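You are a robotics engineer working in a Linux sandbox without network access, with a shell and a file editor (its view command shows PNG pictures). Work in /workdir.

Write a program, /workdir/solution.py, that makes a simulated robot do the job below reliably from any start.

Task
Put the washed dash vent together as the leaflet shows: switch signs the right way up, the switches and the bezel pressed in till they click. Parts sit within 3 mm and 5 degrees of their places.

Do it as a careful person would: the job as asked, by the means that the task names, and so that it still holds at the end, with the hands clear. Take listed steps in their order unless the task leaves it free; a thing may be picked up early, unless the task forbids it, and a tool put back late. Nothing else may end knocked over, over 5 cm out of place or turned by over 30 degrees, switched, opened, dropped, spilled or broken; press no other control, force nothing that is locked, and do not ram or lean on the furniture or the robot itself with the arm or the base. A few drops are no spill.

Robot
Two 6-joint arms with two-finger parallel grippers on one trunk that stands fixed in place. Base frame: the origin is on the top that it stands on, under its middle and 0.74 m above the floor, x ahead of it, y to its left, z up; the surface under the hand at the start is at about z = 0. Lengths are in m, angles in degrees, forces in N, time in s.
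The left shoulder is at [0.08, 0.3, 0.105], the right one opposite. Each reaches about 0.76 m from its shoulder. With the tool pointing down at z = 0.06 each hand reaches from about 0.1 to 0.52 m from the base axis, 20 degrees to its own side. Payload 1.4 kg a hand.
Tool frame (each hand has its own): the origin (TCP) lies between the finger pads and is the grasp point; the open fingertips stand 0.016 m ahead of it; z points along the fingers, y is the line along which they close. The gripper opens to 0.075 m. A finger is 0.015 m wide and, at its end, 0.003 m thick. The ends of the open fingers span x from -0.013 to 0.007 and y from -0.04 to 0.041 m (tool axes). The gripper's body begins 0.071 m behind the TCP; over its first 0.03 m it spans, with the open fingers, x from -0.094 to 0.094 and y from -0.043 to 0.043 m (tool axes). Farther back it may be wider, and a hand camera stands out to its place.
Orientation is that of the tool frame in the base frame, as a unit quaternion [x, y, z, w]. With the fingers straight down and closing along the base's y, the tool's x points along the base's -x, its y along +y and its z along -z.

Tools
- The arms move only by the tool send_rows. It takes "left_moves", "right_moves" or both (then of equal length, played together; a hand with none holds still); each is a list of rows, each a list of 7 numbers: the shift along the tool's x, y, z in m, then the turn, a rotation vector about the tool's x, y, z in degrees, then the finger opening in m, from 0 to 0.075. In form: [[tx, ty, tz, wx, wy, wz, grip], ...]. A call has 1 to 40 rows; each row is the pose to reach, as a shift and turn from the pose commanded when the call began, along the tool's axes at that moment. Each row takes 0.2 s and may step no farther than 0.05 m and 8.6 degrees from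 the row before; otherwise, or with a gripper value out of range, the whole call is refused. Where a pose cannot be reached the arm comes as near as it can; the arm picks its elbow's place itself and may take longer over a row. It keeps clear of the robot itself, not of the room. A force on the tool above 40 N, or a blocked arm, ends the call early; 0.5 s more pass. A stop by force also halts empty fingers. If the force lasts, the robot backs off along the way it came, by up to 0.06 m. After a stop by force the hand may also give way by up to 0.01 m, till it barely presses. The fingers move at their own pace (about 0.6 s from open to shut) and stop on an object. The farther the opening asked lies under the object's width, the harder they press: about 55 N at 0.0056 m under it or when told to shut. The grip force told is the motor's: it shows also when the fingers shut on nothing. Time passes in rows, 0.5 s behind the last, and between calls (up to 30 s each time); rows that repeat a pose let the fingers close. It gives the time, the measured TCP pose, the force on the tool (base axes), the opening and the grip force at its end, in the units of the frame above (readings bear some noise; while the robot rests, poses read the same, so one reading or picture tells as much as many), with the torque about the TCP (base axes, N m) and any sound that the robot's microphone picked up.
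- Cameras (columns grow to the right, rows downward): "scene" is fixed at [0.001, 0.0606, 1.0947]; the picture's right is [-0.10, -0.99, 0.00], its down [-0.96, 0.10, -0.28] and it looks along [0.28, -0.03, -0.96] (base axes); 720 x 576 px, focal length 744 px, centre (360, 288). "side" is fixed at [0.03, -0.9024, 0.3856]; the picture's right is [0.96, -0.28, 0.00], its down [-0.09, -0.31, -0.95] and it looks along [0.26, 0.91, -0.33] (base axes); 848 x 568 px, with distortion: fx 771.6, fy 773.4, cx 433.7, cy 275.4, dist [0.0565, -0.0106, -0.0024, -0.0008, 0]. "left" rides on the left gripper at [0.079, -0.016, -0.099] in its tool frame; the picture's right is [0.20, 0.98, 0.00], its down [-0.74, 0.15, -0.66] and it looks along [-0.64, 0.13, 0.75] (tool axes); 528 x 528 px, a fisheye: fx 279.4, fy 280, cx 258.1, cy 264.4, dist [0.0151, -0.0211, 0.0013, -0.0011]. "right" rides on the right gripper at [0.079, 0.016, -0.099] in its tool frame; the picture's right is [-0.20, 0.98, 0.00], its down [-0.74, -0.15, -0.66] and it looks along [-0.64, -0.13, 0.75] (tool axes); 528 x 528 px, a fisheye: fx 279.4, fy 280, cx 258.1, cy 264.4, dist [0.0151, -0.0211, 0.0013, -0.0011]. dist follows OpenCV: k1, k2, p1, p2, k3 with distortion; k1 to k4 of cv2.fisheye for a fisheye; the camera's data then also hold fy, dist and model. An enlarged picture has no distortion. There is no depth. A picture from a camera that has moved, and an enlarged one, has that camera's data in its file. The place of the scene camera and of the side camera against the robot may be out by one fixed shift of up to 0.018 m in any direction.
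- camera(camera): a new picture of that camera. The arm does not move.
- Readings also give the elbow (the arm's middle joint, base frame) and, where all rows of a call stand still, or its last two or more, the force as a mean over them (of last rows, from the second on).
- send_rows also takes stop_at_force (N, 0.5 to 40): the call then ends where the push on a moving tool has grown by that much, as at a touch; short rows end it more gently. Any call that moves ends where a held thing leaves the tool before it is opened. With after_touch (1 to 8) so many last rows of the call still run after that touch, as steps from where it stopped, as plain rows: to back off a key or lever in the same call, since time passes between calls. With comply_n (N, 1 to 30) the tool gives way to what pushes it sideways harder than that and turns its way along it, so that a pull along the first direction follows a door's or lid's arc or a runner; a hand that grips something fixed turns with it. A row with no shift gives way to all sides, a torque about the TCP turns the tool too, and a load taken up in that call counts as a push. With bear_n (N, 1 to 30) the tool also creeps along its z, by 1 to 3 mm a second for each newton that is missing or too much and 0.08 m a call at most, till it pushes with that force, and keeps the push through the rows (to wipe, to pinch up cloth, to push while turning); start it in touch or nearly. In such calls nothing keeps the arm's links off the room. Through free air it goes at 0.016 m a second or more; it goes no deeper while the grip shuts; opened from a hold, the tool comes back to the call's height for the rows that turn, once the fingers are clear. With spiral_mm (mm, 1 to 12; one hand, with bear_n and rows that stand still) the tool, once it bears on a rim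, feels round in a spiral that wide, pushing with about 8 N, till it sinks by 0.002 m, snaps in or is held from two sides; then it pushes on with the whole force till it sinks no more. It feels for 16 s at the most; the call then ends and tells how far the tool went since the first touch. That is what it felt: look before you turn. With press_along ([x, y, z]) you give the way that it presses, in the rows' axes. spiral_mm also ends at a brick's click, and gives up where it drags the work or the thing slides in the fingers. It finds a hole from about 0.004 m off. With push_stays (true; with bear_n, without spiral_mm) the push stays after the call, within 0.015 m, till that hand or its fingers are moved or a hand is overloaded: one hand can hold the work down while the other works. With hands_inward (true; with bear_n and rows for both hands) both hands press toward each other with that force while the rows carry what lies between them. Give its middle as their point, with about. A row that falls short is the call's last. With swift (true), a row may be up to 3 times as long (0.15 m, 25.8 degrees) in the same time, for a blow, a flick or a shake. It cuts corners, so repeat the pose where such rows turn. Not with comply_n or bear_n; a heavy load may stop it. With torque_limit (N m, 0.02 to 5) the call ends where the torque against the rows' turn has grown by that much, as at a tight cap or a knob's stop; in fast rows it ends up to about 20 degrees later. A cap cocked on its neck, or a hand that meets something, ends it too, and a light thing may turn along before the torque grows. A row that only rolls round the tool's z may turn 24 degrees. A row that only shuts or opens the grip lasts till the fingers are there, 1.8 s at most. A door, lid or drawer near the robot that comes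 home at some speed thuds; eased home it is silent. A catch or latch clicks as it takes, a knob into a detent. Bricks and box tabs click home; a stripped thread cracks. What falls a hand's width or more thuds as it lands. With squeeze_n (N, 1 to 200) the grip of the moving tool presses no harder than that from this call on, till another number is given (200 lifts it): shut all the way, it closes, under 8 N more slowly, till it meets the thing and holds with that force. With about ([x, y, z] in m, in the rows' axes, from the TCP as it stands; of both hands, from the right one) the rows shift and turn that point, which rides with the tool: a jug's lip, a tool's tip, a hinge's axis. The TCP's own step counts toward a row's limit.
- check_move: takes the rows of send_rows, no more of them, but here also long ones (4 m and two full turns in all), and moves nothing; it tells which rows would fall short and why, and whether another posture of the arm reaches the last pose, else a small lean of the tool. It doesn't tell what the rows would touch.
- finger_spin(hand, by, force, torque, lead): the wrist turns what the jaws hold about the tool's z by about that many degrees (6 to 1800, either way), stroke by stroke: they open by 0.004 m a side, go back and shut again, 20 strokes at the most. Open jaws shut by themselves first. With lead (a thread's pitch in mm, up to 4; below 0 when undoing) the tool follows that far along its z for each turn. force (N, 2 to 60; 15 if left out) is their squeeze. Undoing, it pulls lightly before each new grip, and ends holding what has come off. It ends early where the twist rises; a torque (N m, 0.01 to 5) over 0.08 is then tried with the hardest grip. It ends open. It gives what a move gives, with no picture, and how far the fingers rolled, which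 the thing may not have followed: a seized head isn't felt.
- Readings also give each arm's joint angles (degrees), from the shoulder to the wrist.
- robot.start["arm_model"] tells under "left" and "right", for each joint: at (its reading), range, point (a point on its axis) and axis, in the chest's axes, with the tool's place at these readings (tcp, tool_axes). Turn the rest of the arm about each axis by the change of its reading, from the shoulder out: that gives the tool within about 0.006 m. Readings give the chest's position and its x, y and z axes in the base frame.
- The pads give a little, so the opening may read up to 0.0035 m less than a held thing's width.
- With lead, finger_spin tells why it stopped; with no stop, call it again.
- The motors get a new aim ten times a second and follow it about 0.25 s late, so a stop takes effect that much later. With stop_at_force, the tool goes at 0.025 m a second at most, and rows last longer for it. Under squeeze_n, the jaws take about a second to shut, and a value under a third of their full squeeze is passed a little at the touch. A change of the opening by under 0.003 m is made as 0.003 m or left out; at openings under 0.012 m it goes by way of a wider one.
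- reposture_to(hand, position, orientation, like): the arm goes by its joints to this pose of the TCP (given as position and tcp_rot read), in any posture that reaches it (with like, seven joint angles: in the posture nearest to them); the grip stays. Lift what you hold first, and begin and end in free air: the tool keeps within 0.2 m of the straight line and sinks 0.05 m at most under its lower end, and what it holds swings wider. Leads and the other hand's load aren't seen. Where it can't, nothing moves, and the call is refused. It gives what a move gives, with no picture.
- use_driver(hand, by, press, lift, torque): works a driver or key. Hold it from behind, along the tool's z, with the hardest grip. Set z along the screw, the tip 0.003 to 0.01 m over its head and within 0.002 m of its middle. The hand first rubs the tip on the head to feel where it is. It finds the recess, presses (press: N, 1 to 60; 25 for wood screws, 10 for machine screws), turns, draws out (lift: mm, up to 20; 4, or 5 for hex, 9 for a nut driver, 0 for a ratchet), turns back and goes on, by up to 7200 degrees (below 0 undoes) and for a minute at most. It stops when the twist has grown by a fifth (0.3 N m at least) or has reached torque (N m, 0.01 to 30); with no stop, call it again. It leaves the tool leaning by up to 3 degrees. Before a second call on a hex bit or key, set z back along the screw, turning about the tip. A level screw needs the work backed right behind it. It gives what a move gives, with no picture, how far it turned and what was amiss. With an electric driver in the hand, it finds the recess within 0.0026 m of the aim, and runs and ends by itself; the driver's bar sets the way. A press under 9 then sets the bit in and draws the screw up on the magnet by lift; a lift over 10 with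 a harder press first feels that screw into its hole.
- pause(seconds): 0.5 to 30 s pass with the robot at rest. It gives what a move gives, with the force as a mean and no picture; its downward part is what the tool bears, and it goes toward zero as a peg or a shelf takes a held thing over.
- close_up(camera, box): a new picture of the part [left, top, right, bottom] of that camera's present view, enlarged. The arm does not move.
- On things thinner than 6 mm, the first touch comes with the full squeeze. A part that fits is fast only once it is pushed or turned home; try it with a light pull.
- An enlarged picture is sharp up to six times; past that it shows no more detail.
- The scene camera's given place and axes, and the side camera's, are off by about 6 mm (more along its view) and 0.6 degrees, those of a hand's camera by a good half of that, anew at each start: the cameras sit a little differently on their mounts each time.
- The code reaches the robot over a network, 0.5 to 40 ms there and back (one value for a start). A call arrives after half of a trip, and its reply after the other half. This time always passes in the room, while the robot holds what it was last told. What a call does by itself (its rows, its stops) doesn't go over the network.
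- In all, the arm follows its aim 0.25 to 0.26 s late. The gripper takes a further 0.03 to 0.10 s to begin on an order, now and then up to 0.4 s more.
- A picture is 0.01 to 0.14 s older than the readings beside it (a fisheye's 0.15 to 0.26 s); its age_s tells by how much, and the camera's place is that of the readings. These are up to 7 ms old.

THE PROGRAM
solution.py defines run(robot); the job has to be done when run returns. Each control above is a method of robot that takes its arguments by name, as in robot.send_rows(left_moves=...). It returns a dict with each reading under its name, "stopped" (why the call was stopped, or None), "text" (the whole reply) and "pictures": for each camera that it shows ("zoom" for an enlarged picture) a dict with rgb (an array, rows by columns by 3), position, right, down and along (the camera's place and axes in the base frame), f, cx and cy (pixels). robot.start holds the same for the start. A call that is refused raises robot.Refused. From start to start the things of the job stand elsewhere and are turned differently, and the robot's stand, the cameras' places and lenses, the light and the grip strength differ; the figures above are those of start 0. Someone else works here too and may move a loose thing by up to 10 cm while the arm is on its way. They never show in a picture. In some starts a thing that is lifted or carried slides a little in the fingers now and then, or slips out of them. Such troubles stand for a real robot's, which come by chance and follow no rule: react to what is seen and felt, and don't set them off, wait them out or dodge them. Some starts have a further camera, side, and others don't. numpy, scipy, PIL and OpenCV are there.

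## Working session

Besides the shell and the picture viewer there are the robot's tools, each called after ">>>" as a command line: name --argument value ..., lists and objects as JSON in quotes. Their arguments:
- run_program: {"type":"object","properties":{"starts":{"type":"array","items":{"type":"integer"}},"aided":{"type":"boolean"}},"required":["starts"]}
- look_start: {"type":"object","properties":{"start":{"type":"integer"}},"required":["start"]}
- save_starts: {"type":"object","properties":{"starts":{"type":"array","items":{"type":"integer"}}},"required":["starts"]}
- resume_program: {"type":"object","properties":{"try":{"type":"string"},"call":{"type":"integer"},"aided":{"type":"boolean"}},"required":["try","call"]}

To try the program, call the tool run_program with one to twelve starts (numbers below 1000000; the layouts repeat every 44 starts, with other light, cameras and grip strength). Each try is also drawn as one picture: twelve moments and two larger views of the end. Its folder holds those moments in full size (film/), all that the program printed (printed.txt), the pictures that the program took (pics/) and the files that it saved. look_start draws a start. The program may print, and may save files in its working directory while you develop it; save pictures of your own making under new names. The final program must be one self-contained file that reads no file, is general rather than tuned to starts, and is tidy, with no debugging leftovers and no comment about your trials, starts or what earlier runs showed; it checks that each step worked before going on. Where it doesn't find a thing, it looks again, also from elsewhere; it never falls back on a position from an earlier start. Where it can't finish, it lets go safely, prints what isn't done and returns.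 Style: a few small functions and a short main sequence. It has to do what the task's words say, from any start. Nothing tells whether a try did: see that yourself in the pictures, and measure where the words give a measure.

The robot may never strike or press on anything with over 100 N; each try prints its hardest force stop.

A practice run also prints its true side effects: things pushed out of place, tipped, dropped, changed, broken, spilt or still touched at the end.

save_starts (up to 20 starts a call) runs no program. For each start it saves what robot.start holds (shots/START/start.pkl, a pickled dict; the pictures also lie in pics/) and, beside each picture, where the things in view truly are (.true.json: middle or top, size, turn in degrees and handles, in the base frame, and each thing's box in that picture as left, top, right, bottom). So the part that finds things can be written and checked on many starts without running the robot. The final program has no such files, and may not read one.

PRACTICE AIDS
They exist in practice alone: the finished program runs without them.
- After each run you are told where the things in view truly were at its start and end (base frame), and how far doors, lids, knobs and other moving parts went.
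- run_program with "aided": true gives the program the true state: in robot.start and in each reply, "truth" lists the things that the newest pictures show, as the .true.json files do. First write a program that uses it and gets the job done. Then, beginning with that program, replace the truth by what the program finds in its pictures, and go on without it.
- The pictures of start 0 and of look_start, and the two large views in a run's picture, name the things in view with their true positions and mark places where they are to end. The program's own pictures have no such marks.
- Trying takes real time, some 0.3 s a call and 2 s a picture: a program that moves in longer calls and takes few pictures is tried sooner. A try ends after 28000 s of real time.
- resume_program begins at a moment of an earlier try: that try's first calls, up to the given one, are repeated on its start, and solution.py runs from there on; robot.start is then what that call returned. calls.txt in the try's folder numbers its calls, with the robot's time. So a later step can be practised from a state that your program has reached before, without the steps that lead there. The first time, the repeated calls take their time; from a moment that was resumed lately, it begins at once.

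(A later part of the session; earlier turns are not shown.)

```bash
cd /workdir && cat src/i_survey.py x_dev.py x_r1.py build.py lg.sh sn.py tr.py; ls runs | tail -20; ls runs/029_start0 | head -30; nproc
```

```text
# ---------------------------------------------------------------- finding the parts

MAP = np.stack(np.meshgrid(np.arange(-340, 480, 2.0), np.arange(-630, 630, 2.0), 12, indexing="ij"), axis=-1)[:, :, 0]
TINTS = np.array([[1 / 3, 1, 0], [1 / 3, -1, 1], [1 / 3, 0, -1]], np.float32)
GREYS = np.array([(0, 0, 0), (-1, 0, 0)])
LIKELY, CERTAIN = 0.3, 0.65    # scores of a part's fit


def map_cell(points):
    return np.round((points - MAP[0, 0])[..., :2] / 2).astype(np.int32)


class SceneCamera:
    """The fixed camera. It finds its own pose in the work frame from the housing and the racks."""

    def __init__(self, robot):
        self.robot = robot
        self.take(Picture(robot.start["pictures"]["scene"]))

    def take(self, picture):
        guesses = [inv(picture.pose) @ shift(x, y) for x in (220, 300) for y in range(-200, 201, 80)]
        self.wide, self.fit = picture, search_edges(picture, FIXTURES, guesses, 0.065 * picture.focal[0],
                                                    spread(100, 100, 15, 1, 1, 3), scale=2, tries=6)

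    def eye(self):
        return inv(self.fit.frame)

    def look(self, points=None):
        if points is not None:
            return enlarged(self.robot, "scene", self.wide, place(self.fit.frame, points))
        self.take(Picture(self.robot.camera(camera="scene")["pictures"]["scene"]))
        return self.wide

    def base(self):
        """The pose of the robot's base in the work frame."""
        return upright(self.eye() @ inv(self.wide.pose))

    def leaflet(self):
        """The pose of the leaflet's stand in the work frame."""
        guesses = [self.fit.frame @ shift(260, y, 2) @ turn(z=yaw) @ LEANING for y in (-30, 90) for yaw in range(-16, 17, 4)]
        return upright(self.eye() @ search_edges(self.wide, LEAFLET, guesses, 60, spread(50, 80, 50, 10, 5, 10), scale=2, tries=6).frame)


class Overview:
    """A camera's whole view as a map of the table, in tints against the table's own."""

    def __init__(self, camera, hiding):
        picture = camera.look()
        self.camera, self.zooms, self.back = camera, [], inv(camera.eye())
        points = place(self.back, MAP)
        tints = np.log(picture.sample(picture.project(points))) @ TINTS
        self.open = (picture.inside(picture.project(points)) & (points[..., 2] > 50)).astype(np.uint8)
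        near = tints[(self.open > 0) & (norm(MAP[..., :2] / (1, 2), axis=-1) < 300)]
        self.hide(hiding)
        self.table = np.median(near[near[:, 0] >= np.median(near[:, 0])], axis=0)
        self.tints = tints - self.table
        levels = np.clip(self.tints * 50 + 150, 0, 255).astype(np.uint8)
        self.odd = np.minimum(norm(levels - cv2.medianBlur(levels, 13).astype(np.float32), axis=-1) / 8, 1) ** 2

    def hide(self, bodies):
        """Leaves out what these convex bodies hide."""
        eye = inv(self.back)[:3, 3]
        for corners in bodies:
            shadow = eye + (corners - eye) * (eye[2] - MAP[0, 0, 2]) / np.maximum(eye[2] - corners[:, 2:], 10)
            cv2.fillConvexPoly(self.open, cv2.convexHull(map_cell(shadow)[:, ::-1].copy()), 0)

    def spots(self, kind):
        """The places of a kind's tint, the likeliest first."""
        likely = kind.matches(self.tints) * self.open * (self.odd if kind.matches(GREYS).any() else 1)
        likely = cv2.GaussianBlur(likely.astype(np.float32), (0, 0), norm(np.ptp(kind.shape.solids[0].corners, axis=0)[:2]) / 7)
        peaks = np.argwhere((likely == cv2.dilate(likely, np.ones((21, 21)))) & (likely > 0.02))
        return [MAP[tuple(peak)] * (1, 1, 0) for peak in sorted(peaks, key=lambda peak: -likely[tuple(peak)])]

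    def zoom(self, points):
        """An enlarged picture that shows these points."""
        for picture in self.zooms:
            if picture.inside(picture.project(place(self.back, points))).all():
                return picture
        self.zooms.append(self.camera.look(points))
        return self.zooms[-1]

    def examine(self, kind, guesses, reach, others):
        """The part that fits best within reach mm of the guessed poses, scored by its edges and its tint."""
        points = place(guesses, kind.shape.corners).reshape(-1, 3)
        picture = self.zoom(around(points, (8, 8, 0)))
        doubt = level_doubt(self.back, reach, reach, 1.2, 6, 6, 8)
        reach *= picture.focal[0] / norm(place(self.back, points.mean(axis=0)))
        fit = search_edges(picture, kind.shape, self.back @ guesses, reach, doubt,
                           [(shape, self.back @ frame) for shape, frame in others], tries=6)
        corners = kind.shape.solids[0].corners
        skin = picture.project(place(fit.frame, 0.75 * corners + 0.25 * corners.mean(axis=0)))
        tinted = kind.matches(np.log(picture.sample(skin[None])) @ TINTS - self.table).mean()
        part = Part(kind, inv(self.back) @ fit.frame)
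        part.score = fit.score * min(1, tinted / 0.5) * min(1, fit.count / len(kind.shape.points) / 0.15)
        note("   examine", kind.name, part.frame[:3, 3], "support %.2f %.2f tint %.2f count %.2f" % (fit.support, fit.least, tinted, fit.count / len(kind.shape.points)))
        return part

    def find(self, kind, count, known, trust):
        """Up to that many more parts of a kind: in the racks, and then wherever its tint shows.

        trust lowers the score of a find that is in doubt.
        """
        others, found = [(FIXTURES, np.eye(4))] + [(part.shape, part.frame) for part in known], []
        for home in kind.homes:
            if self.open[tuple(map_cell(home[:3, 3]))]:
                part = self.examine(kind, home @ EITHER_WAY, 1, others)
                part.frame = min(home @ EITHER_WAY, key=lambda frame: norm(gap(frame, part.frame)))
                part.score, part.sighted = 2 * part.score, True
                found = distinct(found + [trust(part)], known)
        for spot in self.spots(kind)[:count + 6]:
            if sum(part.score > CERTAIN for part in found) < count:
                part = self.examine(kind, lying_at(kind, spot), 40 if kind is FRONT else 16, others)
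                found = distinct(found + [trust(part)], known)
        for part in found[:count]:
            self.hide([place(part.frame, solid.corners) for solid in part.shape.solids if kind is not FRONT])
        return found[:count]


def lying_at(kind, spot):
    """The poses in which a part may lie at a place."""
    height = max([plate.top for plate in HOUSING.solids + RACKS.solids if plate.under(spot[None])], default=0)
    return (shift(*spot[:2], height) @ kind.yaws[:, None] @ kind.rests).reshape(-1, 4, 4)


def distinct(found, known):
    """The likely parts, best first, without those that lie in a better or a known one."""
    kept = []
    for part in sorted(found, key=lambda part: -part.score):
        if part.score > LIKELY and not any(other.holds(part.middle()) for other in known + kept):
            kept.append(part)
    return kept
import os, time, pickle, sys, traceback
np.set_printoptions(precision=1, suppress=True, linewidth=200)
_log=open('log.txt','w'); _clock=[0.0]; _t0=time.time(); _truth=[[]]; _W=[None]; _n=[0]
def note(*a): print('%6.1f'%_clock[0],*a,file=_log,flush=True)
sys.stderr=_log
ALL=[SHORT]*4+[SLIDER]*2+[LONG]*4+[THUMBWHEEL]*2+[HAZARD_SWITCH,DEMISTER_SWITCH,LOCK_SWITCH,FRONT]
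class Spy:
    def __init__(s,robot):
        s.robot,s.start,s.Refused=robot,robot.start,robot.Refused; _truth[0]=T=robot.start.get('truth',[])
        for nm,dy,ds in (('short vane',275,(-30,2,34,66)),('long vane',-275,(-20,12,76,140))):
            for t in T:
                if t['name']==nm and t['tilt']==0 and _W[0] is None:
                    c=np.array(t['centre'])*1000; xs=[c[0]-d for d in ds if abs((c[0]-d-20+25)%50-25)<1.5 and 200<c[0]-d<330]
                    if xs: _W[0]=np.array([xs[0],c[1]+dy,0])
    def __getattr__(s,name):
        def call(**k):
            r=getattr(s.robot,name)(**k); _n[0]+=1; _clock[0]=r.get('clock',_clock[0])
            if r.get('truth') and r.get('pictures'): _truth[0]=r['truth']
            if name=='send_rows':
                extra={a:b for a,b in k.items() if 'moves' not in a}
                if r['stopped'] or 'bear_n' in extra or any(w in r['text'] for w in ('click','thud','sound','heard')):
                    note('   CALL',_n[0],extra and list(extra),r['stopped'],'|',' / '.join(l[:260] for l in r['text'].splitlines() if not l.startswith(('left_','right_','chest','clock','truth')))[:500])
            return r
        return call
def true_of(part,frame=None):
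    if _W[0] is None: return None
    frame=part.frame if frame is None else frame; cs=part.shape.corners; mid=place(frame,(cs.max(0)+cs.min(0))/2)
    T=[t for t in _truth[0] if t['name'].endswith(part.kind.name) and 'centre' in t]
    if not T: return None
    t=min(T,key=lambda t:norm(np.array(t['centre'])*1000-_W[0]-mid)); c=np.array(t['centre'])*1000-_W[0]
    return dict(centre=c,err=mid-c,tilt=t['tilt'],yaw=t['yaw'],mytilt=np.degrees(np.arccos(np.clip(frame[2,2],-1,1))))
def vs(part,frame=None):
    t=true_of(part,frame)
    return '' if t is None else 'TRUE %s err %s tilt %d/%d yaw %d'%(t['centre'].round(),t['err'],t['tilt'],t['mytilt'],t['yaw'])
def _draw(pic, items, others=()):
    im=np.clip(255*(pic.rgb[:,:,::-1]/255.)**0.7,0,255).astype(np.uint8).copy()
    for k,(shape,frame) in enumerate(items):
        for u in pic.edges_of(shape,frame,others,most=250)[1]:
            cv2.circle(im,(int(round(u[0]*16)),int(round(u[1]*16))),10,[(0,255,0),(255,0,255)][k%2],-1,cv2.LINE_AA,4)
    return im
_snaps=[0]
def _name(shape):
    for k,v in globals().items():
        if v is shape: return k
def snap(name,pic,items,others=(),**keep):
    _snaps[0]+=1; tag='s%03d_%s'%(_snaps[0],name); print('         [%s]'%tag,file=_log,flush=True)
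    cv2.imwrite(tag+'.jpg',_draw(pic,items,others))
    if keep: pickle.dump(dict(keep,png=cv2.imencode('.png',pic.rgb)[1],blocked=cv2.imencode('.png',pic.blocked)[1],focal=pic.focal,centre=pic.centre,fisheye=pic.fisheye,
        items=[(_name(s),f) for s,f in items],others=[(_name(s),f) for s,f in others if _name(s)],truth=_truth[0],W=_W[0]),open(tag+'.pkl','wb'))
def _flat(o):
    if isinstance(o,(Kind,Shape)): return ('G',_name(o))
    if isinstance(o,Spy): return ('S',)
    return None
def keep(bench):
    memo={}
    def enc(o):
        if _flat(o): return _flat(o)
        if isinstance(o,list): return ('L',[enc(x) for x in o])
        if isinstance(o,tuple): return ('T',[enc(x) for x in o])
        if type(o).__name__ in ('Bench','Arm','Chain','Part','SceneCamera','Picture','Fit'):
            if id(o) in memo: return ('R',id(o))
            memo[id(o)]=1; return ('O',type(o).__name__,id(o),{k:enc(v) for k,v in o.__dict__.items() if k not in('maps','reply')})
        return ('V',o)
    pickle.dump((enc(bench),_W[0]),open('state_%d.pkl'%_n[0],'wb')); note('state',_n[0])
def restore(robot,path):
    memo={}
    def dec(e):
        if e[0]=='G': return globals()[e[1]]
        if e[0]=='S': return robot
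        if e[0]=='L': return [dec(x) for x in e[1]]
        if e[0]=='T': return tuple(dec(x) for x in e[1])
        if e[0]=='R': return memo[e[1]]
        if e[0]=='V': return e[1]
        o=memo[e[2]]=object.__new__(globals()[e[1]]); o.__dict__.update({k:dec(v) for k,v in e[3].items()}); e[1]=='Picture' and setattr(o,'maps',{}); return o
    e,_W[0]=pickle.load(open(path,'rb')); _n[0]=int(path.split('_')[-1][:-4]); return dec(e)
_run=run; _persist=persist
def persist(bench,action,*a,**k):
    r=_persist(bench,action,*a,**k)
    if action is install: note('done' if r else 'FAILED',16-len(a[0]),'real %.0f'%(time.time()-_t0)); keep(bench)
    return r
def run(robot): _run(Spy(robot))
import sys,glob
parts=[f for f in sorted(glob.glob('/workdir/src/*.py'))]
txt='\n'.join(open(f).read().rstrip('\n')+'\n' for f in parts)
for extra in sys.argv[1:]: txt+='\n\n'+open(extra).read()
open('/workdir/solution.py','w').write(txt)
print(len(txt.splitlines()),'lines')
#!/bin/bash
# lg.sh run_dir from to  : compact log
grep -v examine $1/log.txt | sed -e ':a;N;$!ba;s/\n *\[\(s[0-9]*\)_[a-z]*\]/ \1/g' | sed 's/  */ /g; s/\[ /[/g; s/\. / /g; s/ \]/]/g' | cut -c1-${W:-170} | awk -v a=${2:-0} -v b=${3:-99999} '{t=$1+0; if ($1 ~ /^[0-9.]+$/) last=t; if (last>=a && last<=b) print}'
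import sys,glob
from mont import mont
d=sys.argv[1]; fs=[glob.glob('%s/s%03d_*.jpg'%(d,int(k)))[0] for k in sys.argv[2:]]
mont(fs,'v/a.png',min(4,len(fs)),0.85 if len(fs)>3 else 1,[f.split('/')[-1] for f in fs])
# tr.py RUN name : changes in the truth of parts of that name that are on the housing
import sys,glob,pickle,numpy as np
prev=None
for f in sorted(glob.glob('runs/%s/s[0-9]*.pkl'%sys.argv[1])):
    d=pickle.load(open(f,'rb'))
    cur=sorted((t['name'][:4],*(np.array(t['centre'])*1000-d['W']).round().astype(int).tolist(),t['tilt'],t['yaw']) for t in d['truth'] if sys.argv[2] in t['name'] and 'centre' in t and abs(t['centre'][0]*1000-d['W'][0])<55 and abs(t['centre'][1]*1000-d['W'][1])<150 and t['centre'][2]<0.08)
    new=[c for c in cur if not any(c[0]==p[0] and np.abs(np.array(c[1:5])-p[1:5]).max()<=2 for p in (prev or []))]
    if new: print(f.split('/')[-1][:-4],d['kind'],new)
    prev=(prev or [])+new
022_start6
023_start1
024_start14
024_start2
024_start6
025_start14
026_start1
027_start1
028_start0
028_start1
028_start2
028_start3
028_start4
028_start5
029_start0
029_start1
029_start2
029_start3
029_start4
029_start5
calls.txt
film
film.png
log.txt
pics
printed.txt
s001_sight.jpg
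s001_sight.pkl
s002_sight.jpg
s002_sight.pkl
s003_hold.jpg
s003_hold.pkl
s004_hold.jpg
s004_hold.pkl
s005_hold.jpg
s005_hold.pkl
s006_hold.jpg
s006_hold.pkl
s007_hold.jpg
s007_hold.pkl
s008_hold.jpg
s008_hold.pkl
s009_inspect.jpg
s009_inspect.pkl
s010_sight.jpg
s010_sight.pkl
s011_sight.jpg
s011_sight.pkl
s012_hold.jpg
s012_hold.pkl
2
```

View /workdir/runs/029_start1/film.png

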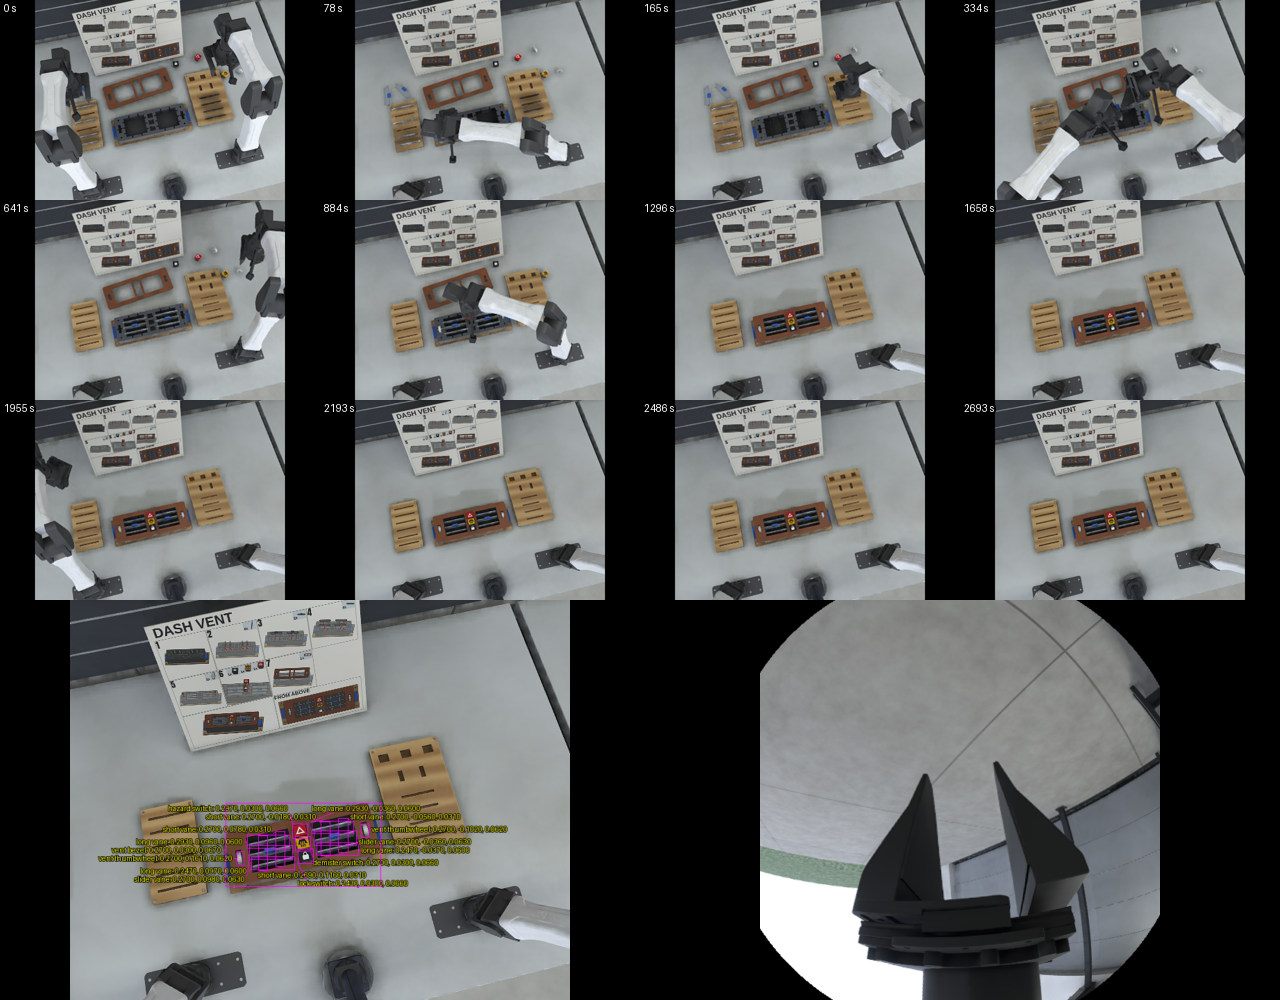

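```bash
cd /workdir && for s in 0 1 2 3 4 5; do echo == $s; python3 tr.py 029_start$s slider; grep -c SETBACK runs/029_start$s/log.txt; grep "state" runs/029_start$s/log.txt | tr '\n' ' ' | sed 's/  */ /g'; echo; done; ls v | head -50; ls *.py *.md *.txt 2>/dev/null
```

```text
== 0
s062_hold slider vane [('slid', 0, 67, 69, 2, 90.0)]
s063_inspect slider vane [('slid', 0, 67, 63, 0, 90.0)]
s073_hold slider vane [('slid', 0, -68, 68, 0, 90.0)]
s074_inspect slider vane [('slid', 0, -68, 63, 8, 90.0)]
s243_inspect bezel [('slid', 3, -67, 69, 6, 86.0)]
s270_hold bezel [('slid', 4, -68, 73, 0, 85.0)]
s275_hold bezel [('slid', 4, -68, 72, 6, 86.0)]
s278_hold bezel [('slid', 3, -68, 71, 3, 86.0)]
s285_inspect bezel [('slid', 6, -68, 68, 6, 83.0)]
23
 208.4 state 145 272.6 state 183 316.8 state 215 356.7 state 244 482.4 state 314 560.9 state 366 607.3 state 395 643.9 state 425 680.0 state 454 721.8 state 488 762.1 state 519 1188.4 state 838 1347.2 state 922 1443.2 state 992 1522.9 state 1046 2471.4 state 1402 
== 1
s039_hold slider vane [('slid', 0, 71, 73, 1, 90.0)]
s042_hold slider vane [('slid', 0, 68, 69, 1, 90.0)]
s043_inspect slider vane [('slid', 0, 68, 63, 8, 90.0)]
s054_hold slider vane [('slid', 0, -67, 68, 1, 90.0)]
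s055_inspect slider vane [('slid', 0, -66, 63, 8, 90.0)]
16
 86.5 state 57 124.1 state 85 159.7 state 113 195.4 state 143 301.4 state 202 373.6 state 252 428.1 state 287 463.3 state 317 573.2 state 395 627.2 state 430 709.6 state 479 812.1 state 555 889.6 state 618 945.4 state 667 995.5 state 712 2685.5 state 1294 
== 2
s043_hold slider vane [('slid', 0, 67, 68, 1, 90.0)]
s044_inspect slider vane [('slid', 0, 68, 63, 0, 90.0)]
s055_hold slider vane [('slid', 0, -67, 69, 1, 90.0)]
s056_inspect slider vane [('slid', 0, -68, 63, 0, 90.0)]
15
 93.8 state 61 136.3 state 93 177.8 state 125 215.7 state 153 322.5 state 227 409.1 state 281 456.6 state 314 504.9 state 346 555.6 state 388 592.2 state 419 628.2 state 451 757.9 state 558 800.8 state 595 851.8 state 637 964.0 state 699 2000.0 state 1075 
== 3
s039_hold slider vane [('slid', 0, 68, 67, 0, 90.0)]
s040_inspect slider vane [('slid', 0, 68, 63, 0, 90.0)]
s051_hold slider vane [('slid', 0, -68, 69, 2, 90.0)]
s052_inspect slider vane [('slid', 0, -67, 63, 0, 90.0)]
s111_hold long vane [('slid', 0, 68, 63, 8, 90.0)]
s159_hold long vane [('slid', 0, 68, 66, 8, 90.0)]
20
 88.2 state 56 128.0 state 85 168.6 state 116 207.9 state 145 300.6 state 203 397.2 state 260 1151.6 state 789 1225.2 state 831 1392.4 state 930 1469.2 state 981 
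== 4
s050_hold slider vane [('slid', 0, 67, 68, 1, 90.0)]
s052_hold slider vane [('slid', 0, 64, 72, 4, 89.0)]
s053_inspect slider vane [('slid', 0, 64, 69, 7, 90.0)]
s059_hold slider vane [('slid', -2, 66, 73, 0, 90.0)]
s063_inspect slider vane [('slid', 0, 67, 63, 0, 90.0)]
s077_hold slider vane [('slid', 0, -68, 66, 1, 90.0)]
s080_inspect slider vane [('slid', 0, -68, 63, 0, 90.0)]
23
 105.0 state 66 148.7 state 98 190.6 state 132 258.6 state 187 445.2 state 308 548.4 state 380 597.0 state 413 632.6 state 443 674.3 state 472 718.9 state 504 874.4 state 607 995.6 state 705 1322.9 state 886 1402.6 state 937 1565.7 state 1017 3101.1 state 1546 
== 5
s043_hold slider vane [('slid', 0, 68, 69, 1, 90.0)]
s044_inspect slider vane [('slid', 0, 67, 63, 8, 90.0)]
s055_hold slider vane [('slid', 0, -67, 68, 1, 90.0)]
s056_inspect slider vane [('slid', 0, -66, 63, 0, 90.0)]
s229_hold bezel [('slid', 0, 67, 63, 0, 90.0)]
21
 93.4 state 57 145.6 state 97 190.7 state 130 227.4 state 159 334.9 state 215 419.5 state 269 469.4 state 300 505.6 state 331 546.9 state 364 584.3 state 395 751.6 state 496 1150.9 state 796 1226.7 state 849 1287.5 state 901 1338.5 state 945 3071.7 state 1538 
a.png
b.png
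c.png
carve.npz
insp.txt
base0.py
build.py
dev.py
ed.py
lib.py
log.txt
mont.py
p_a.txt
p_b.txt
plan_all.txt
sn.py
solution.py
st1.py
st2.py
t1.py
t10.py
t11.py
t12.py
t13.py
t14.py
t15.py
t16.py
t17.py
t18.py
t2.py
t20.py
t21.py
t22.py
t23.py
t24.py
t25.py
t26.py
t27.py
t28.py
t29.py
t3.py
t30.py
t31.py
t32.py
t33.py
t34.py
t35.py
t36.py
t37.py
t38.py
t39.py
t4.py
t40.py
t41.py
t42.py
t5.py
t6.py
t7.py
t8.py
t9.py
tr.py
vl.py
x_cal.py
x_common.py
x_dev.py
x_fr.py
x_g.py
x_r1.py
x_r2.py
x_r3.py
x_r4.py
x_r5.py
x_s.py
x_sv.py
x_turn.py
x_v1.py
x_v2.py
x_v3.py
```

```bash
cd /workdir && for s in 0 1 2 3 4 5; do grep -h "inspect slider" runs/029_start$s/log.txt | sed 's/  */ /g' | cut -c1-220; done; for s in 0 1 2 3 4 5; do echo == $s; python3 tr.py 029_start$s "long vane" | grep -v hold | head -8;  done
```

```text
 482.4 inspect slider vane seat 0.92 0.84 297 [ 0.2 0.2 -0.4 -0.3 0.1 -0.1] astray 0.92 0.83 297 [ 0.2 0.4 -0.2 -0.4 0.4 -0.2] TRUE [ 0. 67. 63.] err [0. 0. 0.2] tilt 0/0 yaw 90
 560.9 inspect slider vane seat 0.86 0.76 299 [-0.6 -0.6 0.6 6.3 -0.1 0.1] astray 0.87 0.76 312 [-1. 0.9 3.3 6.1 -2.7 1.7] TRUE [ 0. -68. 63.] err [0. 1. 0.2] tilt 8/0 yaw 90
 301.4 inspect slider vane seat 0.86 0.77 299 [ 0.8 -0.6 0.6 6.2 0.2 -0.1] astray 0.89 0.87 309 [ 1. -1.3 -0.3 6.9 0.8 -0.4] TRUE [ 0. 68. 63.] err [ 0. -1. 0.2] tilt 8/0 yaw 90
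 373.6 inspect slider vane seat 0.86 0.78 302 [ 0.4 -0.4 0.3 6.4 -0.2 0.1] astray 0.89 0.87 302 [ 0.6 -1.2 -1. 7.2 -0.4 0.3] TRUE [ 0. -66. 63.] err [ 0. -1. 0.2] tilt 8/0 yaw 90
 322.5 inspect slider vane seat 0.91 0.83 295 [ 0.9 0.4 -0.4 -0.8 -0.3 0.1] astray 0.92 0.82 295 [ 0.9 0.9 0.3 -1. -0.6 0.3] TRUE [ 0. 68. 63.] err [ 0. -1. 0.2] tilt 0/0 yaw 90
 409.1 inspect slider vane seat 0.89 0.72 299 [-0.7 -0.2 -0.2 -1. -0.3 0.1] astray 0.87 0.66 299 [-1.3 1.4 2.4 -1.6 0.3 -0.1] TRUE [ 0. -68. 63.] err [0. 1. 0.2] tilt 0/0 yaw 90
 300.6 inspect slider vane seat 0.92 0.85 296 [ 0.7 0.1 -0.2 -0.2 -0.3 0.1] astray 0.92 0.87 306 [ 0.8 0.2 -0.1 -0.4 -0.6 0.2] TRUE [ 0. 68. 63.] err [ 0. -1. 0.2] tilt 0/0 yaw 90
 397.2 inspect slider vane seat 0.90 0.77 299 [-0.2 -0.3 -0.1 -0.9 -0.3 0.2] astray 0.87 0.68 300 [-0.7 1.4 2.6 -1.4 1.2 -0.6] TRUE [ 0. -67. 63.] err [0. 0. 0.2] tilt 0/0 yaw 90
 397.5 inspect slider vane seat 0.36 0.31 300 [-0.5 -0.2 0.4 -0.7 0.2 0. ] astray 0.87 0.82 315 [-1.7 0.5 6.3 -0.3 7. 0. ] TRUE [ 0. 64. 69.] err [ 0. 3. -5.8] tilt 7/0 yaw 90
 445.2 inspect slider vane seat 0.89 0.81 298 [-0.1 0.1 -0.4 -0.2 -0. 0. ] astray 0.89 0.83 298 [-0.2 -0.2 -0.9 -0.1 -0.2 0.1] TRUE [ 0. 67. 63.] err [0. 0. 0.2] tilt 0/0 yaw 90
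 548.4 inspect slider vane seat 0.92 0.79 299 [-0.5 -0.2 -0.2 -1.1 -0.1 0.1] astray 0.89 0.70 300 [-1.4 1.5 2.7 -1.7 0.8 -0.4] TRUE [ 0. -68. 63.] err [0. 1. 0.2] tilt 0/0 yaw 90
 334.9 inspect slider vane seat 0.90 0.83 299 [ 0.1 -0.5 0.6 5.6 0.2 -0.1] astray 0.89 0.79 299 [ 0.3 -0. 1.7 5.7 0.5 -0.4] TRUE [ 0. 67. 63.] err [0. 0. 0.2] tilt 8/0 yaw 90
 419.5 inspect slider vane seat 0.91 0.84 300 [ 0.6 -0.1 -0.1 -0.5 -0.2 0.1] astray 0.91 0.84 300 [ 0.6 -0.1 -0.1 -0.4 -0.3 0.1] TRUE [ 0. -66. 63.] err [ 0. -1. 0.2] tilt 0/0 yaw 90
== 0
s081_inspect long vane [('long', 23, 66, 60, 0, -90.0)]
s088_inspect long vane [('long', -23, 67, 60, 0, -90.0)]
s095_inspect long vane [('long', 23, -67, 60, 0, -90.0)]
s102_inspect long vane [('long', -23, -68, 60, 0, -90.0)]
== 1
s062_inspect long vane [('long', 23, 66, 60, 0, 90.0)]
s069_inspect long vane [('long', -23, 67, 60, 0, -90.0)]
s080_inspect long vane [('long', 23, -63, 66, 7, 90.0)]
s087_inspect long vane [('long', 23, -66, 60, 0, 90.0)]
s096_inspect long vane [('long', -23, -67, 60, 0, -90.0)]
== 2
s063_inspect long vane [('long', 23, 68, 60, 0, -90.0)]
s070_inspect long vane [('long', -23, 68, 60, 0, -90.0)]
s080_inspect long vane [('long', 23, -68, 60, 0, -90.0)]
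s087_inspect long vane [('long', -23, -67, 60, 0, -90.0)]
== 3
s064_inspect long vane [('long', 21, 73, 62, 14, -93.0)]
s186_inspect long vane [('long', 23, 68, 60, 0, 90.0), ('long', 35, 72, 65, 30, -98.0)]
s197_inspect long vane [('long', -23, 67, 60, 0, -90.0)]
s221_inspect long vane [('long', 23, -66, 60, 0, -90.0)]
== 4
s087_inspect long vane [('long', 23, 67, 60, 0, -90.0)]
s094_inspect long vane [('long', -23, 67, 60, 0, -90.0)]
s101_inspect long vane [('long', 23, -66, 60, 0, 90.0)]
s108_inspect long vane [('long', -23, -67, 60, 0, 90.0)]
== 5
s063_inspect long vane [('long', 23, 67, 60, 0, 90.0)]
s070_inspect long vane [('long', -23, 68, 60, 0, -90.0)]
s077_inspect long vane [('long', 23, -68, 60, 0, -90.0)]
s084_inspect long vane [('long', -23, -67, 60, 0, -90.0)]
```

```bash
cd /workdir && cat vl.py ed.py mont.py; for s in 0 1 2 3 4 5; do echo == $s; grep SETBACK runs/029_start$s/log.txt | sed 's/  */ /g' | cut -c1-150 | awk '{c[$3$4$5$6$7$8]++; if (c[$3$4$5$6$7$8]<=2) print}'; done
```

```text
from lib import *
def load(f):
    d=pickle.load(open(f,'rb')); p=Picture.__new__(Picture); p.rgb=cv2.imdecode(d['png'],1); p.blocked=cv2.imdecode(d['blocked'],0)
    p.focal,p.centre,p.fisheye=d['focal'],d['centre'],d['fisheye']; p.size=np.array(p.rgb.shape[1::-1]); p.maps={}; p.tones=cv2.GaussianBlur(p.rgb.astype(np.float32)+25,(0,0),0.7)
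    d['pic']=p; d['items']=[(globals()[s],F) for s,F in d['items']]; d['others']=[(globals()[s],F) for s,F in d['others']]
    if 'kind' in d: d['kind']=[k for k in KINDS if k.name==d['kind']][0]
    return d
def sub(f,a,b):
    f='/workdir/src/'+f if '/' not in f else f
    s=open(f).read(); assert a in s,(f,a); assert s.count(a)==1,(f,'many',a); open(f,'w').write(s.replace(a,b))
def between(f,a,b,new):
    f='/workdir/src/'+f if '/' not in f else f
    s=open(f).read(); i=s.index(a); j=s.index(b,i) if b else len(s); open(f,'w').write(s[:i]+new+s[j:])
import sys, cv2, numpy as np
def mont(files, out, cols, scale=1.0, labels=None):
    ims=[cv2.imread(f) if isinstance(f,str) else f for f in files]
    ims=[cv2.resize(i,None,fx=scale,fy=scale,interpolation=cv2.INTER_AREA if scale<1 else cv2.INTER_CUBIC) for i in ims]
    h=max(i.shape[0] for i in ims); w=max(i.shape[1] for i in ims)
    rows=(len(ims)+cols-1)//cols
    M=np.zeros((rows*h,cols*w,3),np.uint8)
    for k,i in enumerate(ims):
        r,c=divmod(k,cols)
        M[r*h:r*h+i.shape[0],c*w:c*w+i.shape[1]]=i
        lab=labels[k] if labels else (files[k][-24:] if isinstance(files[k],str) else str(k))
        cv2.putText(M,lab,(c*w+3,r*h+14),cv2.FONT_HERSHEY_SIMPLEX,0.45,(0,255,255),1)
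    cv2.imwrite(out,M)
if __name__=='__main__':
    mont(sys.argv[4:],sys.argv[1],int(sys.argv[2]),float(sys.argv[3]))
== 0
 379.5 SETBACK Setback('the left hand has no room at the slider vane') [('install', 1764), ('advance', 1729), ('pick', 1551), ('stance', 1507)]
 794.6 SETBACK Setback('the right hand missed the thumbwheel') [('install', 1764), ('advance', 1729), ('pick', 1559), ('close_on', 1521)]
 803.6 SETBACK Setback('the right arm fell short (None)') [('visit', 1287), ('park', 1283), ('go', 1279), ('travel', 836)]
 875.6 SETBACK Setback("the thumbwheel doesn't go in") [('install', 1764), ('advance', 1735), ('fit_in', 1665), ('feel_in', 1653)]
 944.0 SETBACK Setback("the thumbwheel doesn't go in") [('install', 1764), ('advance', 1735), ('fit_in', 1665), ('feel_in', 1653)]
1158.7 SETBACK Setback("the thumbwheel doesn't lie in the fingers as it should") [('feel_in', 1646), ('lower', 1621), ('aim_at', 1467), ('check_hold',
1164.4 SETBACK Setback("the thumbwheel doesn't lie in the fingers as it should") [('advance', 1735), ('fit_in', 1664), ('aim_at', 1467), ('check_hold'
1291.0 SETBACK Setback("the hazard switch doesn't go in") [('install', 1764), ('advance', 1735), ('fit_in', 1665), ('feel_in', 1653)]
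1587.1 SETBACK Setback('the bezel is not to be seen on the housing') [('persist', 1787), ('install', 1761), ('is_home', 1740), ('inspect', 1496)]
1630.2 SETBACK Setback('the bezel is not where it was') [('install', 1764), ('advance', 1729), ('pick', 1550), ('sight', 1431)]
1661.9 SETBACK Setback('the bezel is not to be seen on the housing') [('persist', 1787), ('install', 1761), ('is_home', 1740), ('inspect', 1496)]
1730.3 SETBACK Setback('the bezel is not where it was') [('install', 1764), ('advance', 1729), ('pick', 1550), ('sight', 1431)]
1982.3 SETBACK Setback('no bezel is to be seen') [('persist', 1787), ('install', 1756), ('choose', 1750), ('survey', 1378)]
2131.9 SETBACK Setback("the bezel doesn't go in") [('install', 1764), ('advance', 1735), ('fit_in', 1665), ('feel_in', 1653)]
2465.5 SETBACK Setback('no bezel is to be seen') [('persist', 1787), ('install', 1756), ('choose', 1750), ('survey', 1378)]
== 1
 751.4 SETBACK Setback("the thumbwheel doesn't lie in the fingers as it should") [('feel_in', 1651), ('lower', 1621), ('aim_at', 1467), ('check_hold',
 764.4 SETBACK Setback("the thumbwheel doesn't lie in the fingers as it should") [('feel_in', 1645), ('hover', 1615), ('aim_at', 1467), ('check_hold',
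 787.6 SETBACK Setback('the right hand has no room at the thumbwheel') [('set_aside', 1587), ('put_down', 1573), ('bring', 1566), ('stance', 1507)]
1070.4 SETBACK Setback('the bezel is not to be seen on the housing') [('persist', 1787), ('install', 1761), ('is_home', 1740), ('inspect', 1496)]
1216.0 SETBACK Setback('the bezel is not where it was') [('persist', 1787), ('install', 1764), ('advance', 1726), ('sight', 1431)]
1378.3 SETBACK Setback('no bezel is to be seen') [('persist', 1787), ('install', 1756), ('choose', 1750), ('survey', 1378)]
1482.4 SETBACK Setback('the bezel is not to be seen on the housing') [('persist', 1787), ('install', 1761), ('is_home', 1740), ('inspect', 1496)]
1645.4 SETBACK Setback('no bezel is to be seen') [('persist', 1787), ('install', 1756), ('choose', 1750), ('survey', 1378)]
== 2
 659.2 SETBACK Setback("the thumbwheel doesn't lie in the fingers as it should") [('feel_in', 1651), ('lower', 1621), ('aim_at', 1467), ('check_hold',
 664.6 SETBACK Setback("the thumbwheel doesn't lie in the fingers as it should") [('advance', 1735), ('fit_in', 1664), ('aim_at', 1467), ('check_hold'
1018.7 SETBACK Setback('the bezel is not to be seen on the housing') [('persist', 1787), ('install', 1761), ('is_home', 1740), ('inspect', 1496)]
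1068.0 SETBACK Setback('the bezel is not where it was') [('persist', 1787), ('install', 1764), ('advance', 1726), ('sight', 1431)]
1227.3 SETBACK Setback('no bezel is to be seen') [('persist', 1787), ('install', 1756), ('choose', 1750), ('survey', 1378)]
1274.0 SETBACK Setback('the bezel is not where it was') [('persist', 1787), ('install', 1764), ('advance', 1726), ('sight', 1431)]
1476.9 SETBACK Setback('no bezel is to be seen') [('persist', 1787), ('install', 1756), ('choose', 1750), ('survey', 1378)]
1916.2 SETBACK Setback('the right hand missed the bezel') [('install', 1764), ('advance', 1729), ('pick', 1559), ('close_on', 1521)]
1936.8 SETBACK Setback('the bezel is not to be seen on the housing') [('persist', 1787), ('install', 1761), ('is_home', 1740), ('inspect', 1496)]
== 3
 497.4 SETBACK Setback('the long vane is not to be seen on the housing') [('persist', 1787), ('install', 1761), ('is_home', 1740), ('inspect', 1496)]
 610.2 SETBACK Setback("the long vane doesn't go in") [('install', 1764), ('advance', 1735), ('fit_in', 1665), ('drop_in', 1634)]
 680.2 SETBACK Setback("the long vane doesn't go in") [('install', 1764), ('advance', 1735), ('fit_in', 1665), ('drop_in', 1634)]
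1295.1 SETBACK Setback('the left hand missed the long vane') [('install', 1764), ('advance', 1733), ('hand_over', 1602), ('close_on', 1521)]
1441.8 SETBACK Setback('the right hand has no room at the long vane') [('install', 1764), ('advance', 1729), ('pick', 1551), ('stance', 1507)]
1444.2 SETBACK Setback('no grip gets the long vane to its place') [('install', 1764), ('advance', 1727), ('next_step', 1720), ('plan', 1084)]
1446.5 SETBACK Setback('no grip gets the long vane to its place') [('install', 1764), ('advance', 1727), ('next_step', 1720), ('plan', 1084)]
== 4
 202.9 SETBACK Setback('the right hand missed the short vane') [('install', 1764), ('advance', 1729), ('pick', 1559), ('close_on', 1521)]
 286.2 SETBACK Setback('the left hand missed the slider vane') [('install', 1764), ('advance', 1729), ('pick', 1559), ('close_on', 1521)]
 459.3 SETBACK Setback('the left hand missed the slider vane') [('install', 1764), ('advance', 1729), ('pick', 1559), ('close_on', 1521)]
 789.8 SETBACK Setback("the thumbwheel doesn't go in") [('install', 1764), ('advance', 1735), ('fit_in', 1665), ('feel_in', 1653)]
 937.8 SETBACK Setback("the thumbwheel doesn't go in") [('install', 1764), ('advance', 1735), ('fit_in', 1665), ('feel_in', 1653)]
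1003.0 SETBACK Setback('the right hand has no room at the hazard switch') [('install', 1764), ('advance', 1729), ('pick', 1551), ('stance', 1507)]
1007.0 SETBACK Setback('the hazard switch is not where it was') [('install', 1764), ('advance', 1729), ('pick', 1550), ('sight', 1431)]
1116.2 SETBACK Setback("the hazard switch doesn't go in") [('install', 1764), ('advance', 1735), ('fit_in', 1665), ('feel_in', 1653)]
1205.8 SETBACK Setback("the hazard switch doesn't go in") [('install', 1764), ('advance', 1735), ('fit_in', 1665), ('feel_in', 1653)]
1515.0 SETBACK Setback("the lock switch doesn't go in") [('install', 1764), ('advance', 1735), ('fit_in', 1665), ('feel_in', 1653)]
1628.9 SETBACK Setback('the bezel is not to be seen on the housing') [('persist', 1787), ('install', 1761), ('is_home', 1740), ('inspect', 1496)]
1793.7 SETBACK Setback('no bezel is to be seen') [('persist', 1787), ('install', 1756), ('choose', 1750), ('survey', 1378)]
1940.2 SETBACK Setback('the bezel is not where it was') [('persist', 1787), ('install', 1764), ('advance', 1726), ('sight', 1431)]
2103.6 SETBACK Setback('no bezel is to be seen') [('persist', 1787), ('install', 1756), ('choose', 1750), ('survey', 1378)]
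2417.2 SETBACK Setback('the bezel is not where it was') [('persist', 1787), ('install', 1764), ('advance', 1726), ('sight', 1431)]
2506.2 SETBACK Setback('the bezel is not to be seen on the housing') [('persist', 1787), ('install', 1761), ('is_home', 1740), ('inspect', 1496)]
== 5
 606.9 SETBACK Setback('the right hand has no room at the thumbwheel') [('install', 1764), ('advance', 1729), ('pick', 1551), ('stance', 1507)]
 688.3 SETBACK Setback("the thumbwheel doesn't go in") [('install', 1764), ('advance', 1735), ('fit_in', 1665), ('feel_in', 1653)]
 791.1 SETBACK Setback("the thumbwheel doesn't lie in the fingers as it should") [('feel_in', 1651), ('lower', 1621), ('aim_at', 1467), ('check_hold',
 823.1 SETBACK Setback("the thumbwheel doesn't go in") [('install', 1764), ('advance', 1735), ('fit_in', 1665), ('feel_in', 1653)]
 916.8 SETBACK Setback("the thumbwheel doesn't lie in the fingers as it should") [('feel_in', 1645), ('hover', 1615), ('aim_at', 1467), ('check_hold',
1409.6 SETBACK Setback('the bezel is not to be seen on the housing') [('persist', 1787), ('install', 1761), ('is_home', 1740), ('inspect', 1496)]
1574.9 SETBACK Setback('no bezel is to be seen') [('persist', 1787), ('install', 1756), ('choose', 1750), ('survey', 1378)]
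1742.6 SETBACK Setback('no bezel is to be seen') [('persist', 1787), ('install', 1756), ('choose', 1750), ('survey', 1378)]
1888.8 SETBACK Setback('the bezel is not where it was') [('persist', 1787), ('install', 1764), ('advance', 1726), ('sight', 1431)]
2032.2 SETBACK Setback('the bezel is not where it was') [('persist', 1787), ('install', 1764), ('advance', 1726), ('sight', 1431)]
```

```bash
cd /workdir && W=190 ./lg.sh runs/029_start0 1215 1350 | grep -v "reach\|register\|locate" | head -70
```

```text
1217.9 hold wider 0.45 0.42 283 first 0.43 0.38
1217.9 guises 0.40 | 0.43 0.24 0.31 0.27
1217.9 hold 0.43 0.38 283 [-0.8 0.1 -0.3 1 -1.3 -0.4] op 26.7 TRUE [26 -1 89.] err [1.7 1.6 0.1] tilt 12/1 yaw -88 s198
1217.9 aim off [-0.9 1.2 6.4 -0 0 0.2]
1219.6 hold wider 0.45 0.38 140 first 0.46 0.43
1219.6 guises 0.45 | 0.46 0.29 0.36 0.29
1219.6 hold 0.46 0.43 295 [-0.5 0.6 -0.1 -1 0.2 0.1] op 26.7 TRUE [25 -3 83.] err [0.3 3.4 0.9] tilt 12/1 yaw -88 s199
1219.6 aim off [-2.2 -0.7 1 0.2 -0.2 0.2]
1236.8 CALL 862 ['bear_n', 'spiral_mm', 'press_along'] None | right joints allow a turn about the tool's z of: [60.0, -180.0] / the right tool went since the first touch: [0.0021, 0.0023, -0
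1237.7 CALL 863 ['stop_at_force'] stopped in row 1 (right hand): the force on the tool changed by as much as was asked; the commanded pose now lies on the row's line, as far along as the too
1237.7 hold wider 0.52 0.51 271 first 0.48 0.41
1237.7 guises 0.44 | 0.49 0.25 0.41 0.27
1237.7 hold 0.48 0.41 259 [-0.7 0.1 -0.4 0.8 0.9 -0.4] op 26.4 TRUE [27 -1 81.] err [0 1.5 -0.5] tilt 10/1 yaw -90 s200
1237.7 aim off [-0.5 0.6 -1.4 1.3 -2.3 0.1]
1247.1 hold wider 0.42 0.39 308 first 0.38 0.28
1247.1 guises 0.33 | 0.34 0.30 0.28 0.29
1247.1 hold 0.38 0.28 287 [-0.9 0.1 -0.5 0.1 -0.5 -0.2] op 26.4 TRUE [28 -2 86.] err [0.2 1.9 1] tilt 12/0 yaw -90 s201
1247.1 aim off [0.7 -0.5 4 -0.4 0.1 -0.2]
1248.9 hold wider 0.43 0.42 254 first 0.43 0.33
1248.9 guises 0.38 | 0.40 0.30 0.30 0.31
1248.9 hold 0.43 0.33 288 [-0.4 0.2 -0.5 0.1 1.1 -0.3] op 26.4 TRUE [27 -3 81.] err [-0.4 1.9 1] tilt 11/0 yaw -90 s202
1248.9 aim off [-0.1 -1.6 -1 0.5 -0.6 -0.2]
1266.3 CALL 873 ['bear_n', 'spiral_mm', 'press_along'] None | right joints allow a turn about the tool's z of: [60.0, -170.0] / the right tool went since the first touch: [0.0001, 0.0002, 0.
1267.2 CALL 874 ['stop_at_force'] stopped in row 1 (right hand): the force on the tool changed by as much as was asked; the commanded pose now lies on the row's line, as far along as the too
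1267.2 hold wider 0.54 0.52 288 first 0.48 0.46
1267.2 guises 0.47 | 0.48 0.29 0.39 0.29
1267.2 hold 0.48 0.46 284 [-0.7 0.2 -0.1 0.9 1.6 -0.2] op 26.4 TRUE [28 -2 81.] err [0.5 0.8 -0] tilt 7/3 yaw -90 s203
1267.2 aim off [0.7 -1.4 -0.6 3.5 -0.9 -0.3]
1274.6 hold wider 0.45 0.32 273 first 0.38 0.29
1274.6 guises 0.33 | 0.35 0.30 0.27 0.26
1274.6 hold 0.38 0.29 278 [-0 0.1 -0.1 0.2 -0.3 -0.3] op 26.4 TRUE [25 -2 89.] err [1.3 1.2 0.6] tilt 11/0 yaw -90 s204
1274.6 aim off [-1.4 -0.7 7.1 -0.3 0.2 -0]
1276.5 hold wider 0.54 0.49 273 first 0.51 0.47
1276.5 guises 0.49 | 0.50 0.29 0.41 0.30
1276.5 hold 0.51 0.47 264 [-0.3 -0.3 -0.2 0.9 0.2 -0.5] op 26.4 TRUE [27 0 81.] err [0.6 1.1 0.6] tilt 9/0 yaw -90 s205
1276.5 aim off [0.5 1 -0.9 -0.5 -0.3 0.3]
1289.4 CALL 882 ['bear_n', 'spiral_mm', 'press_along'] stopped in row 3 (right hand): it sank and bears again, or is held from two sides; the commanded pose is now the measured one | right j
1289.4 hold wider 0.54 0.41 265 first 0.48 0.45
1289.4 guises 0.46 | 0.54 0.31 0.30 0.31
1289.4 hold 0.48 0.45 268 [-0.5 0 0.6 1 1.3 -0.8] op 26.4 TRUE [28 1 75.] err [0.3 1.1 -0.9] tilt 9/2 yaw -90 s206
1289.4 aim off [2 2.7 -7.3 -1.7 1.3 0.8]
1291.0 hold wider 0.84 0.70 271 first 0.57 0.48
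1291.0 guises 0.77 | 0.78 0.34 0.52 0.33
1291.0 hold 0.84 0.70 271 [0.7 0 -0.6 6.6 1.7 -1.3] op 26.4 TRUE [27 1 73.] err [-0.1 0.2 1.5] tilt 6/5 yaw -90 s207
1291.0 aim off [0.3 2.3 6.8 -5.6 1.3 -0.8]
1291.0 SETBACK Setback("the hazard switch doesn't go in") [('install', 1764), ('advance', 1735), ('fit_in', 1665), ('feel_in', 1653)]
1295.0 plan hazard switch cost 6.2 first 0.0
1295.0 seat hazard switch right [27 0 96.] tool z [3.8 1.6 -9.1]
1297.7 guises 0.90 | 0.90 0.28 0.63 0.27
1297.7 hold 0.94 0.87 272 [-0.1 0 0.1 0.1 -0.1 -0.2] op 26.4 TRUE [28 2 109.] err [-0.6 0.1 0.2] tilt 1/1 yaw -90 s208
1297.7 aim off [0.5 2.3 27.1 -1 0.4 -0.1]
1306.6 guises 0.83 | 0.83 0.34 0.52 0.33
1306.6 hold 0.84 0.82 268 [0 0 0 -0.1 0.1 -0] op 26.4 TRUE [28 -1 89.] err [-1.4 0.7 0.2] tilt 0/0 yaw -90 s209
1306.6 aim off [0.7 -0.7 7.1 0.1 -0 -0.1]
1308.5 guises 0.78 | 0.78 0.34 0.52 0.34
1308.5 hold 0.82 0.74 270 [0 0 -0 -0 0 -0.] op 26.4 TRUE [27 0 76.] err [-0.8 0.1 0.4] tilt 0/0 yaw -90 s210
1308.5 aim off [-0.1 -0.5 -6.1 0.3 -0.1 -0]
1310.3 guises 0.70 | 0.70 0.32 0.44 0.30
1310.3 hold 0.80 0.60 269 [-0 0 -0 -0 -0 -0.] op 26.4 TRUE [27 0 70.] err [-0.1 -0.4 0.7] tilt 1/0 yaw -90 s211
1310.3 aim off [-0.2 -0.5 3.3 0.5 -0.1 0]
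1316.7 guises 0.91 | 0.91 0.42 0.67 0.40
1316.7 guises 0.92 | 0.92 0.41 0.67 0.39
1316.7 inspect hazard switch seat 0.92 0.90 398 [-0 0.1 0.4 0.6 0.2 -0.4] astray 0.93 0.90 398 [-0.2 -0.3 1.1 0.4 0.2 -0.6] TRUE [27 0 67.] err [0 0 0.] tilt 0/0 yaw -91 s212
1340.0 press [1.7 -1.9 8.4] [26.7 3 83.6]
1341.1 press [1 -1.9 11.5] [26.5 2.6 83.2]
1342.3 press [0.3 -0.5 15.7] [26.1 3.1 82.5]
1343.4 CALL 919 {} None | left joints allow a turn about the tool's z of: [170.0, -70.0] / heard: snap
1343.4 pressed True [-0.7 -0.2 18.6] [27.2 3.3 81.6]
1347.2 done 12 real 1189
1347.2 state 922
```

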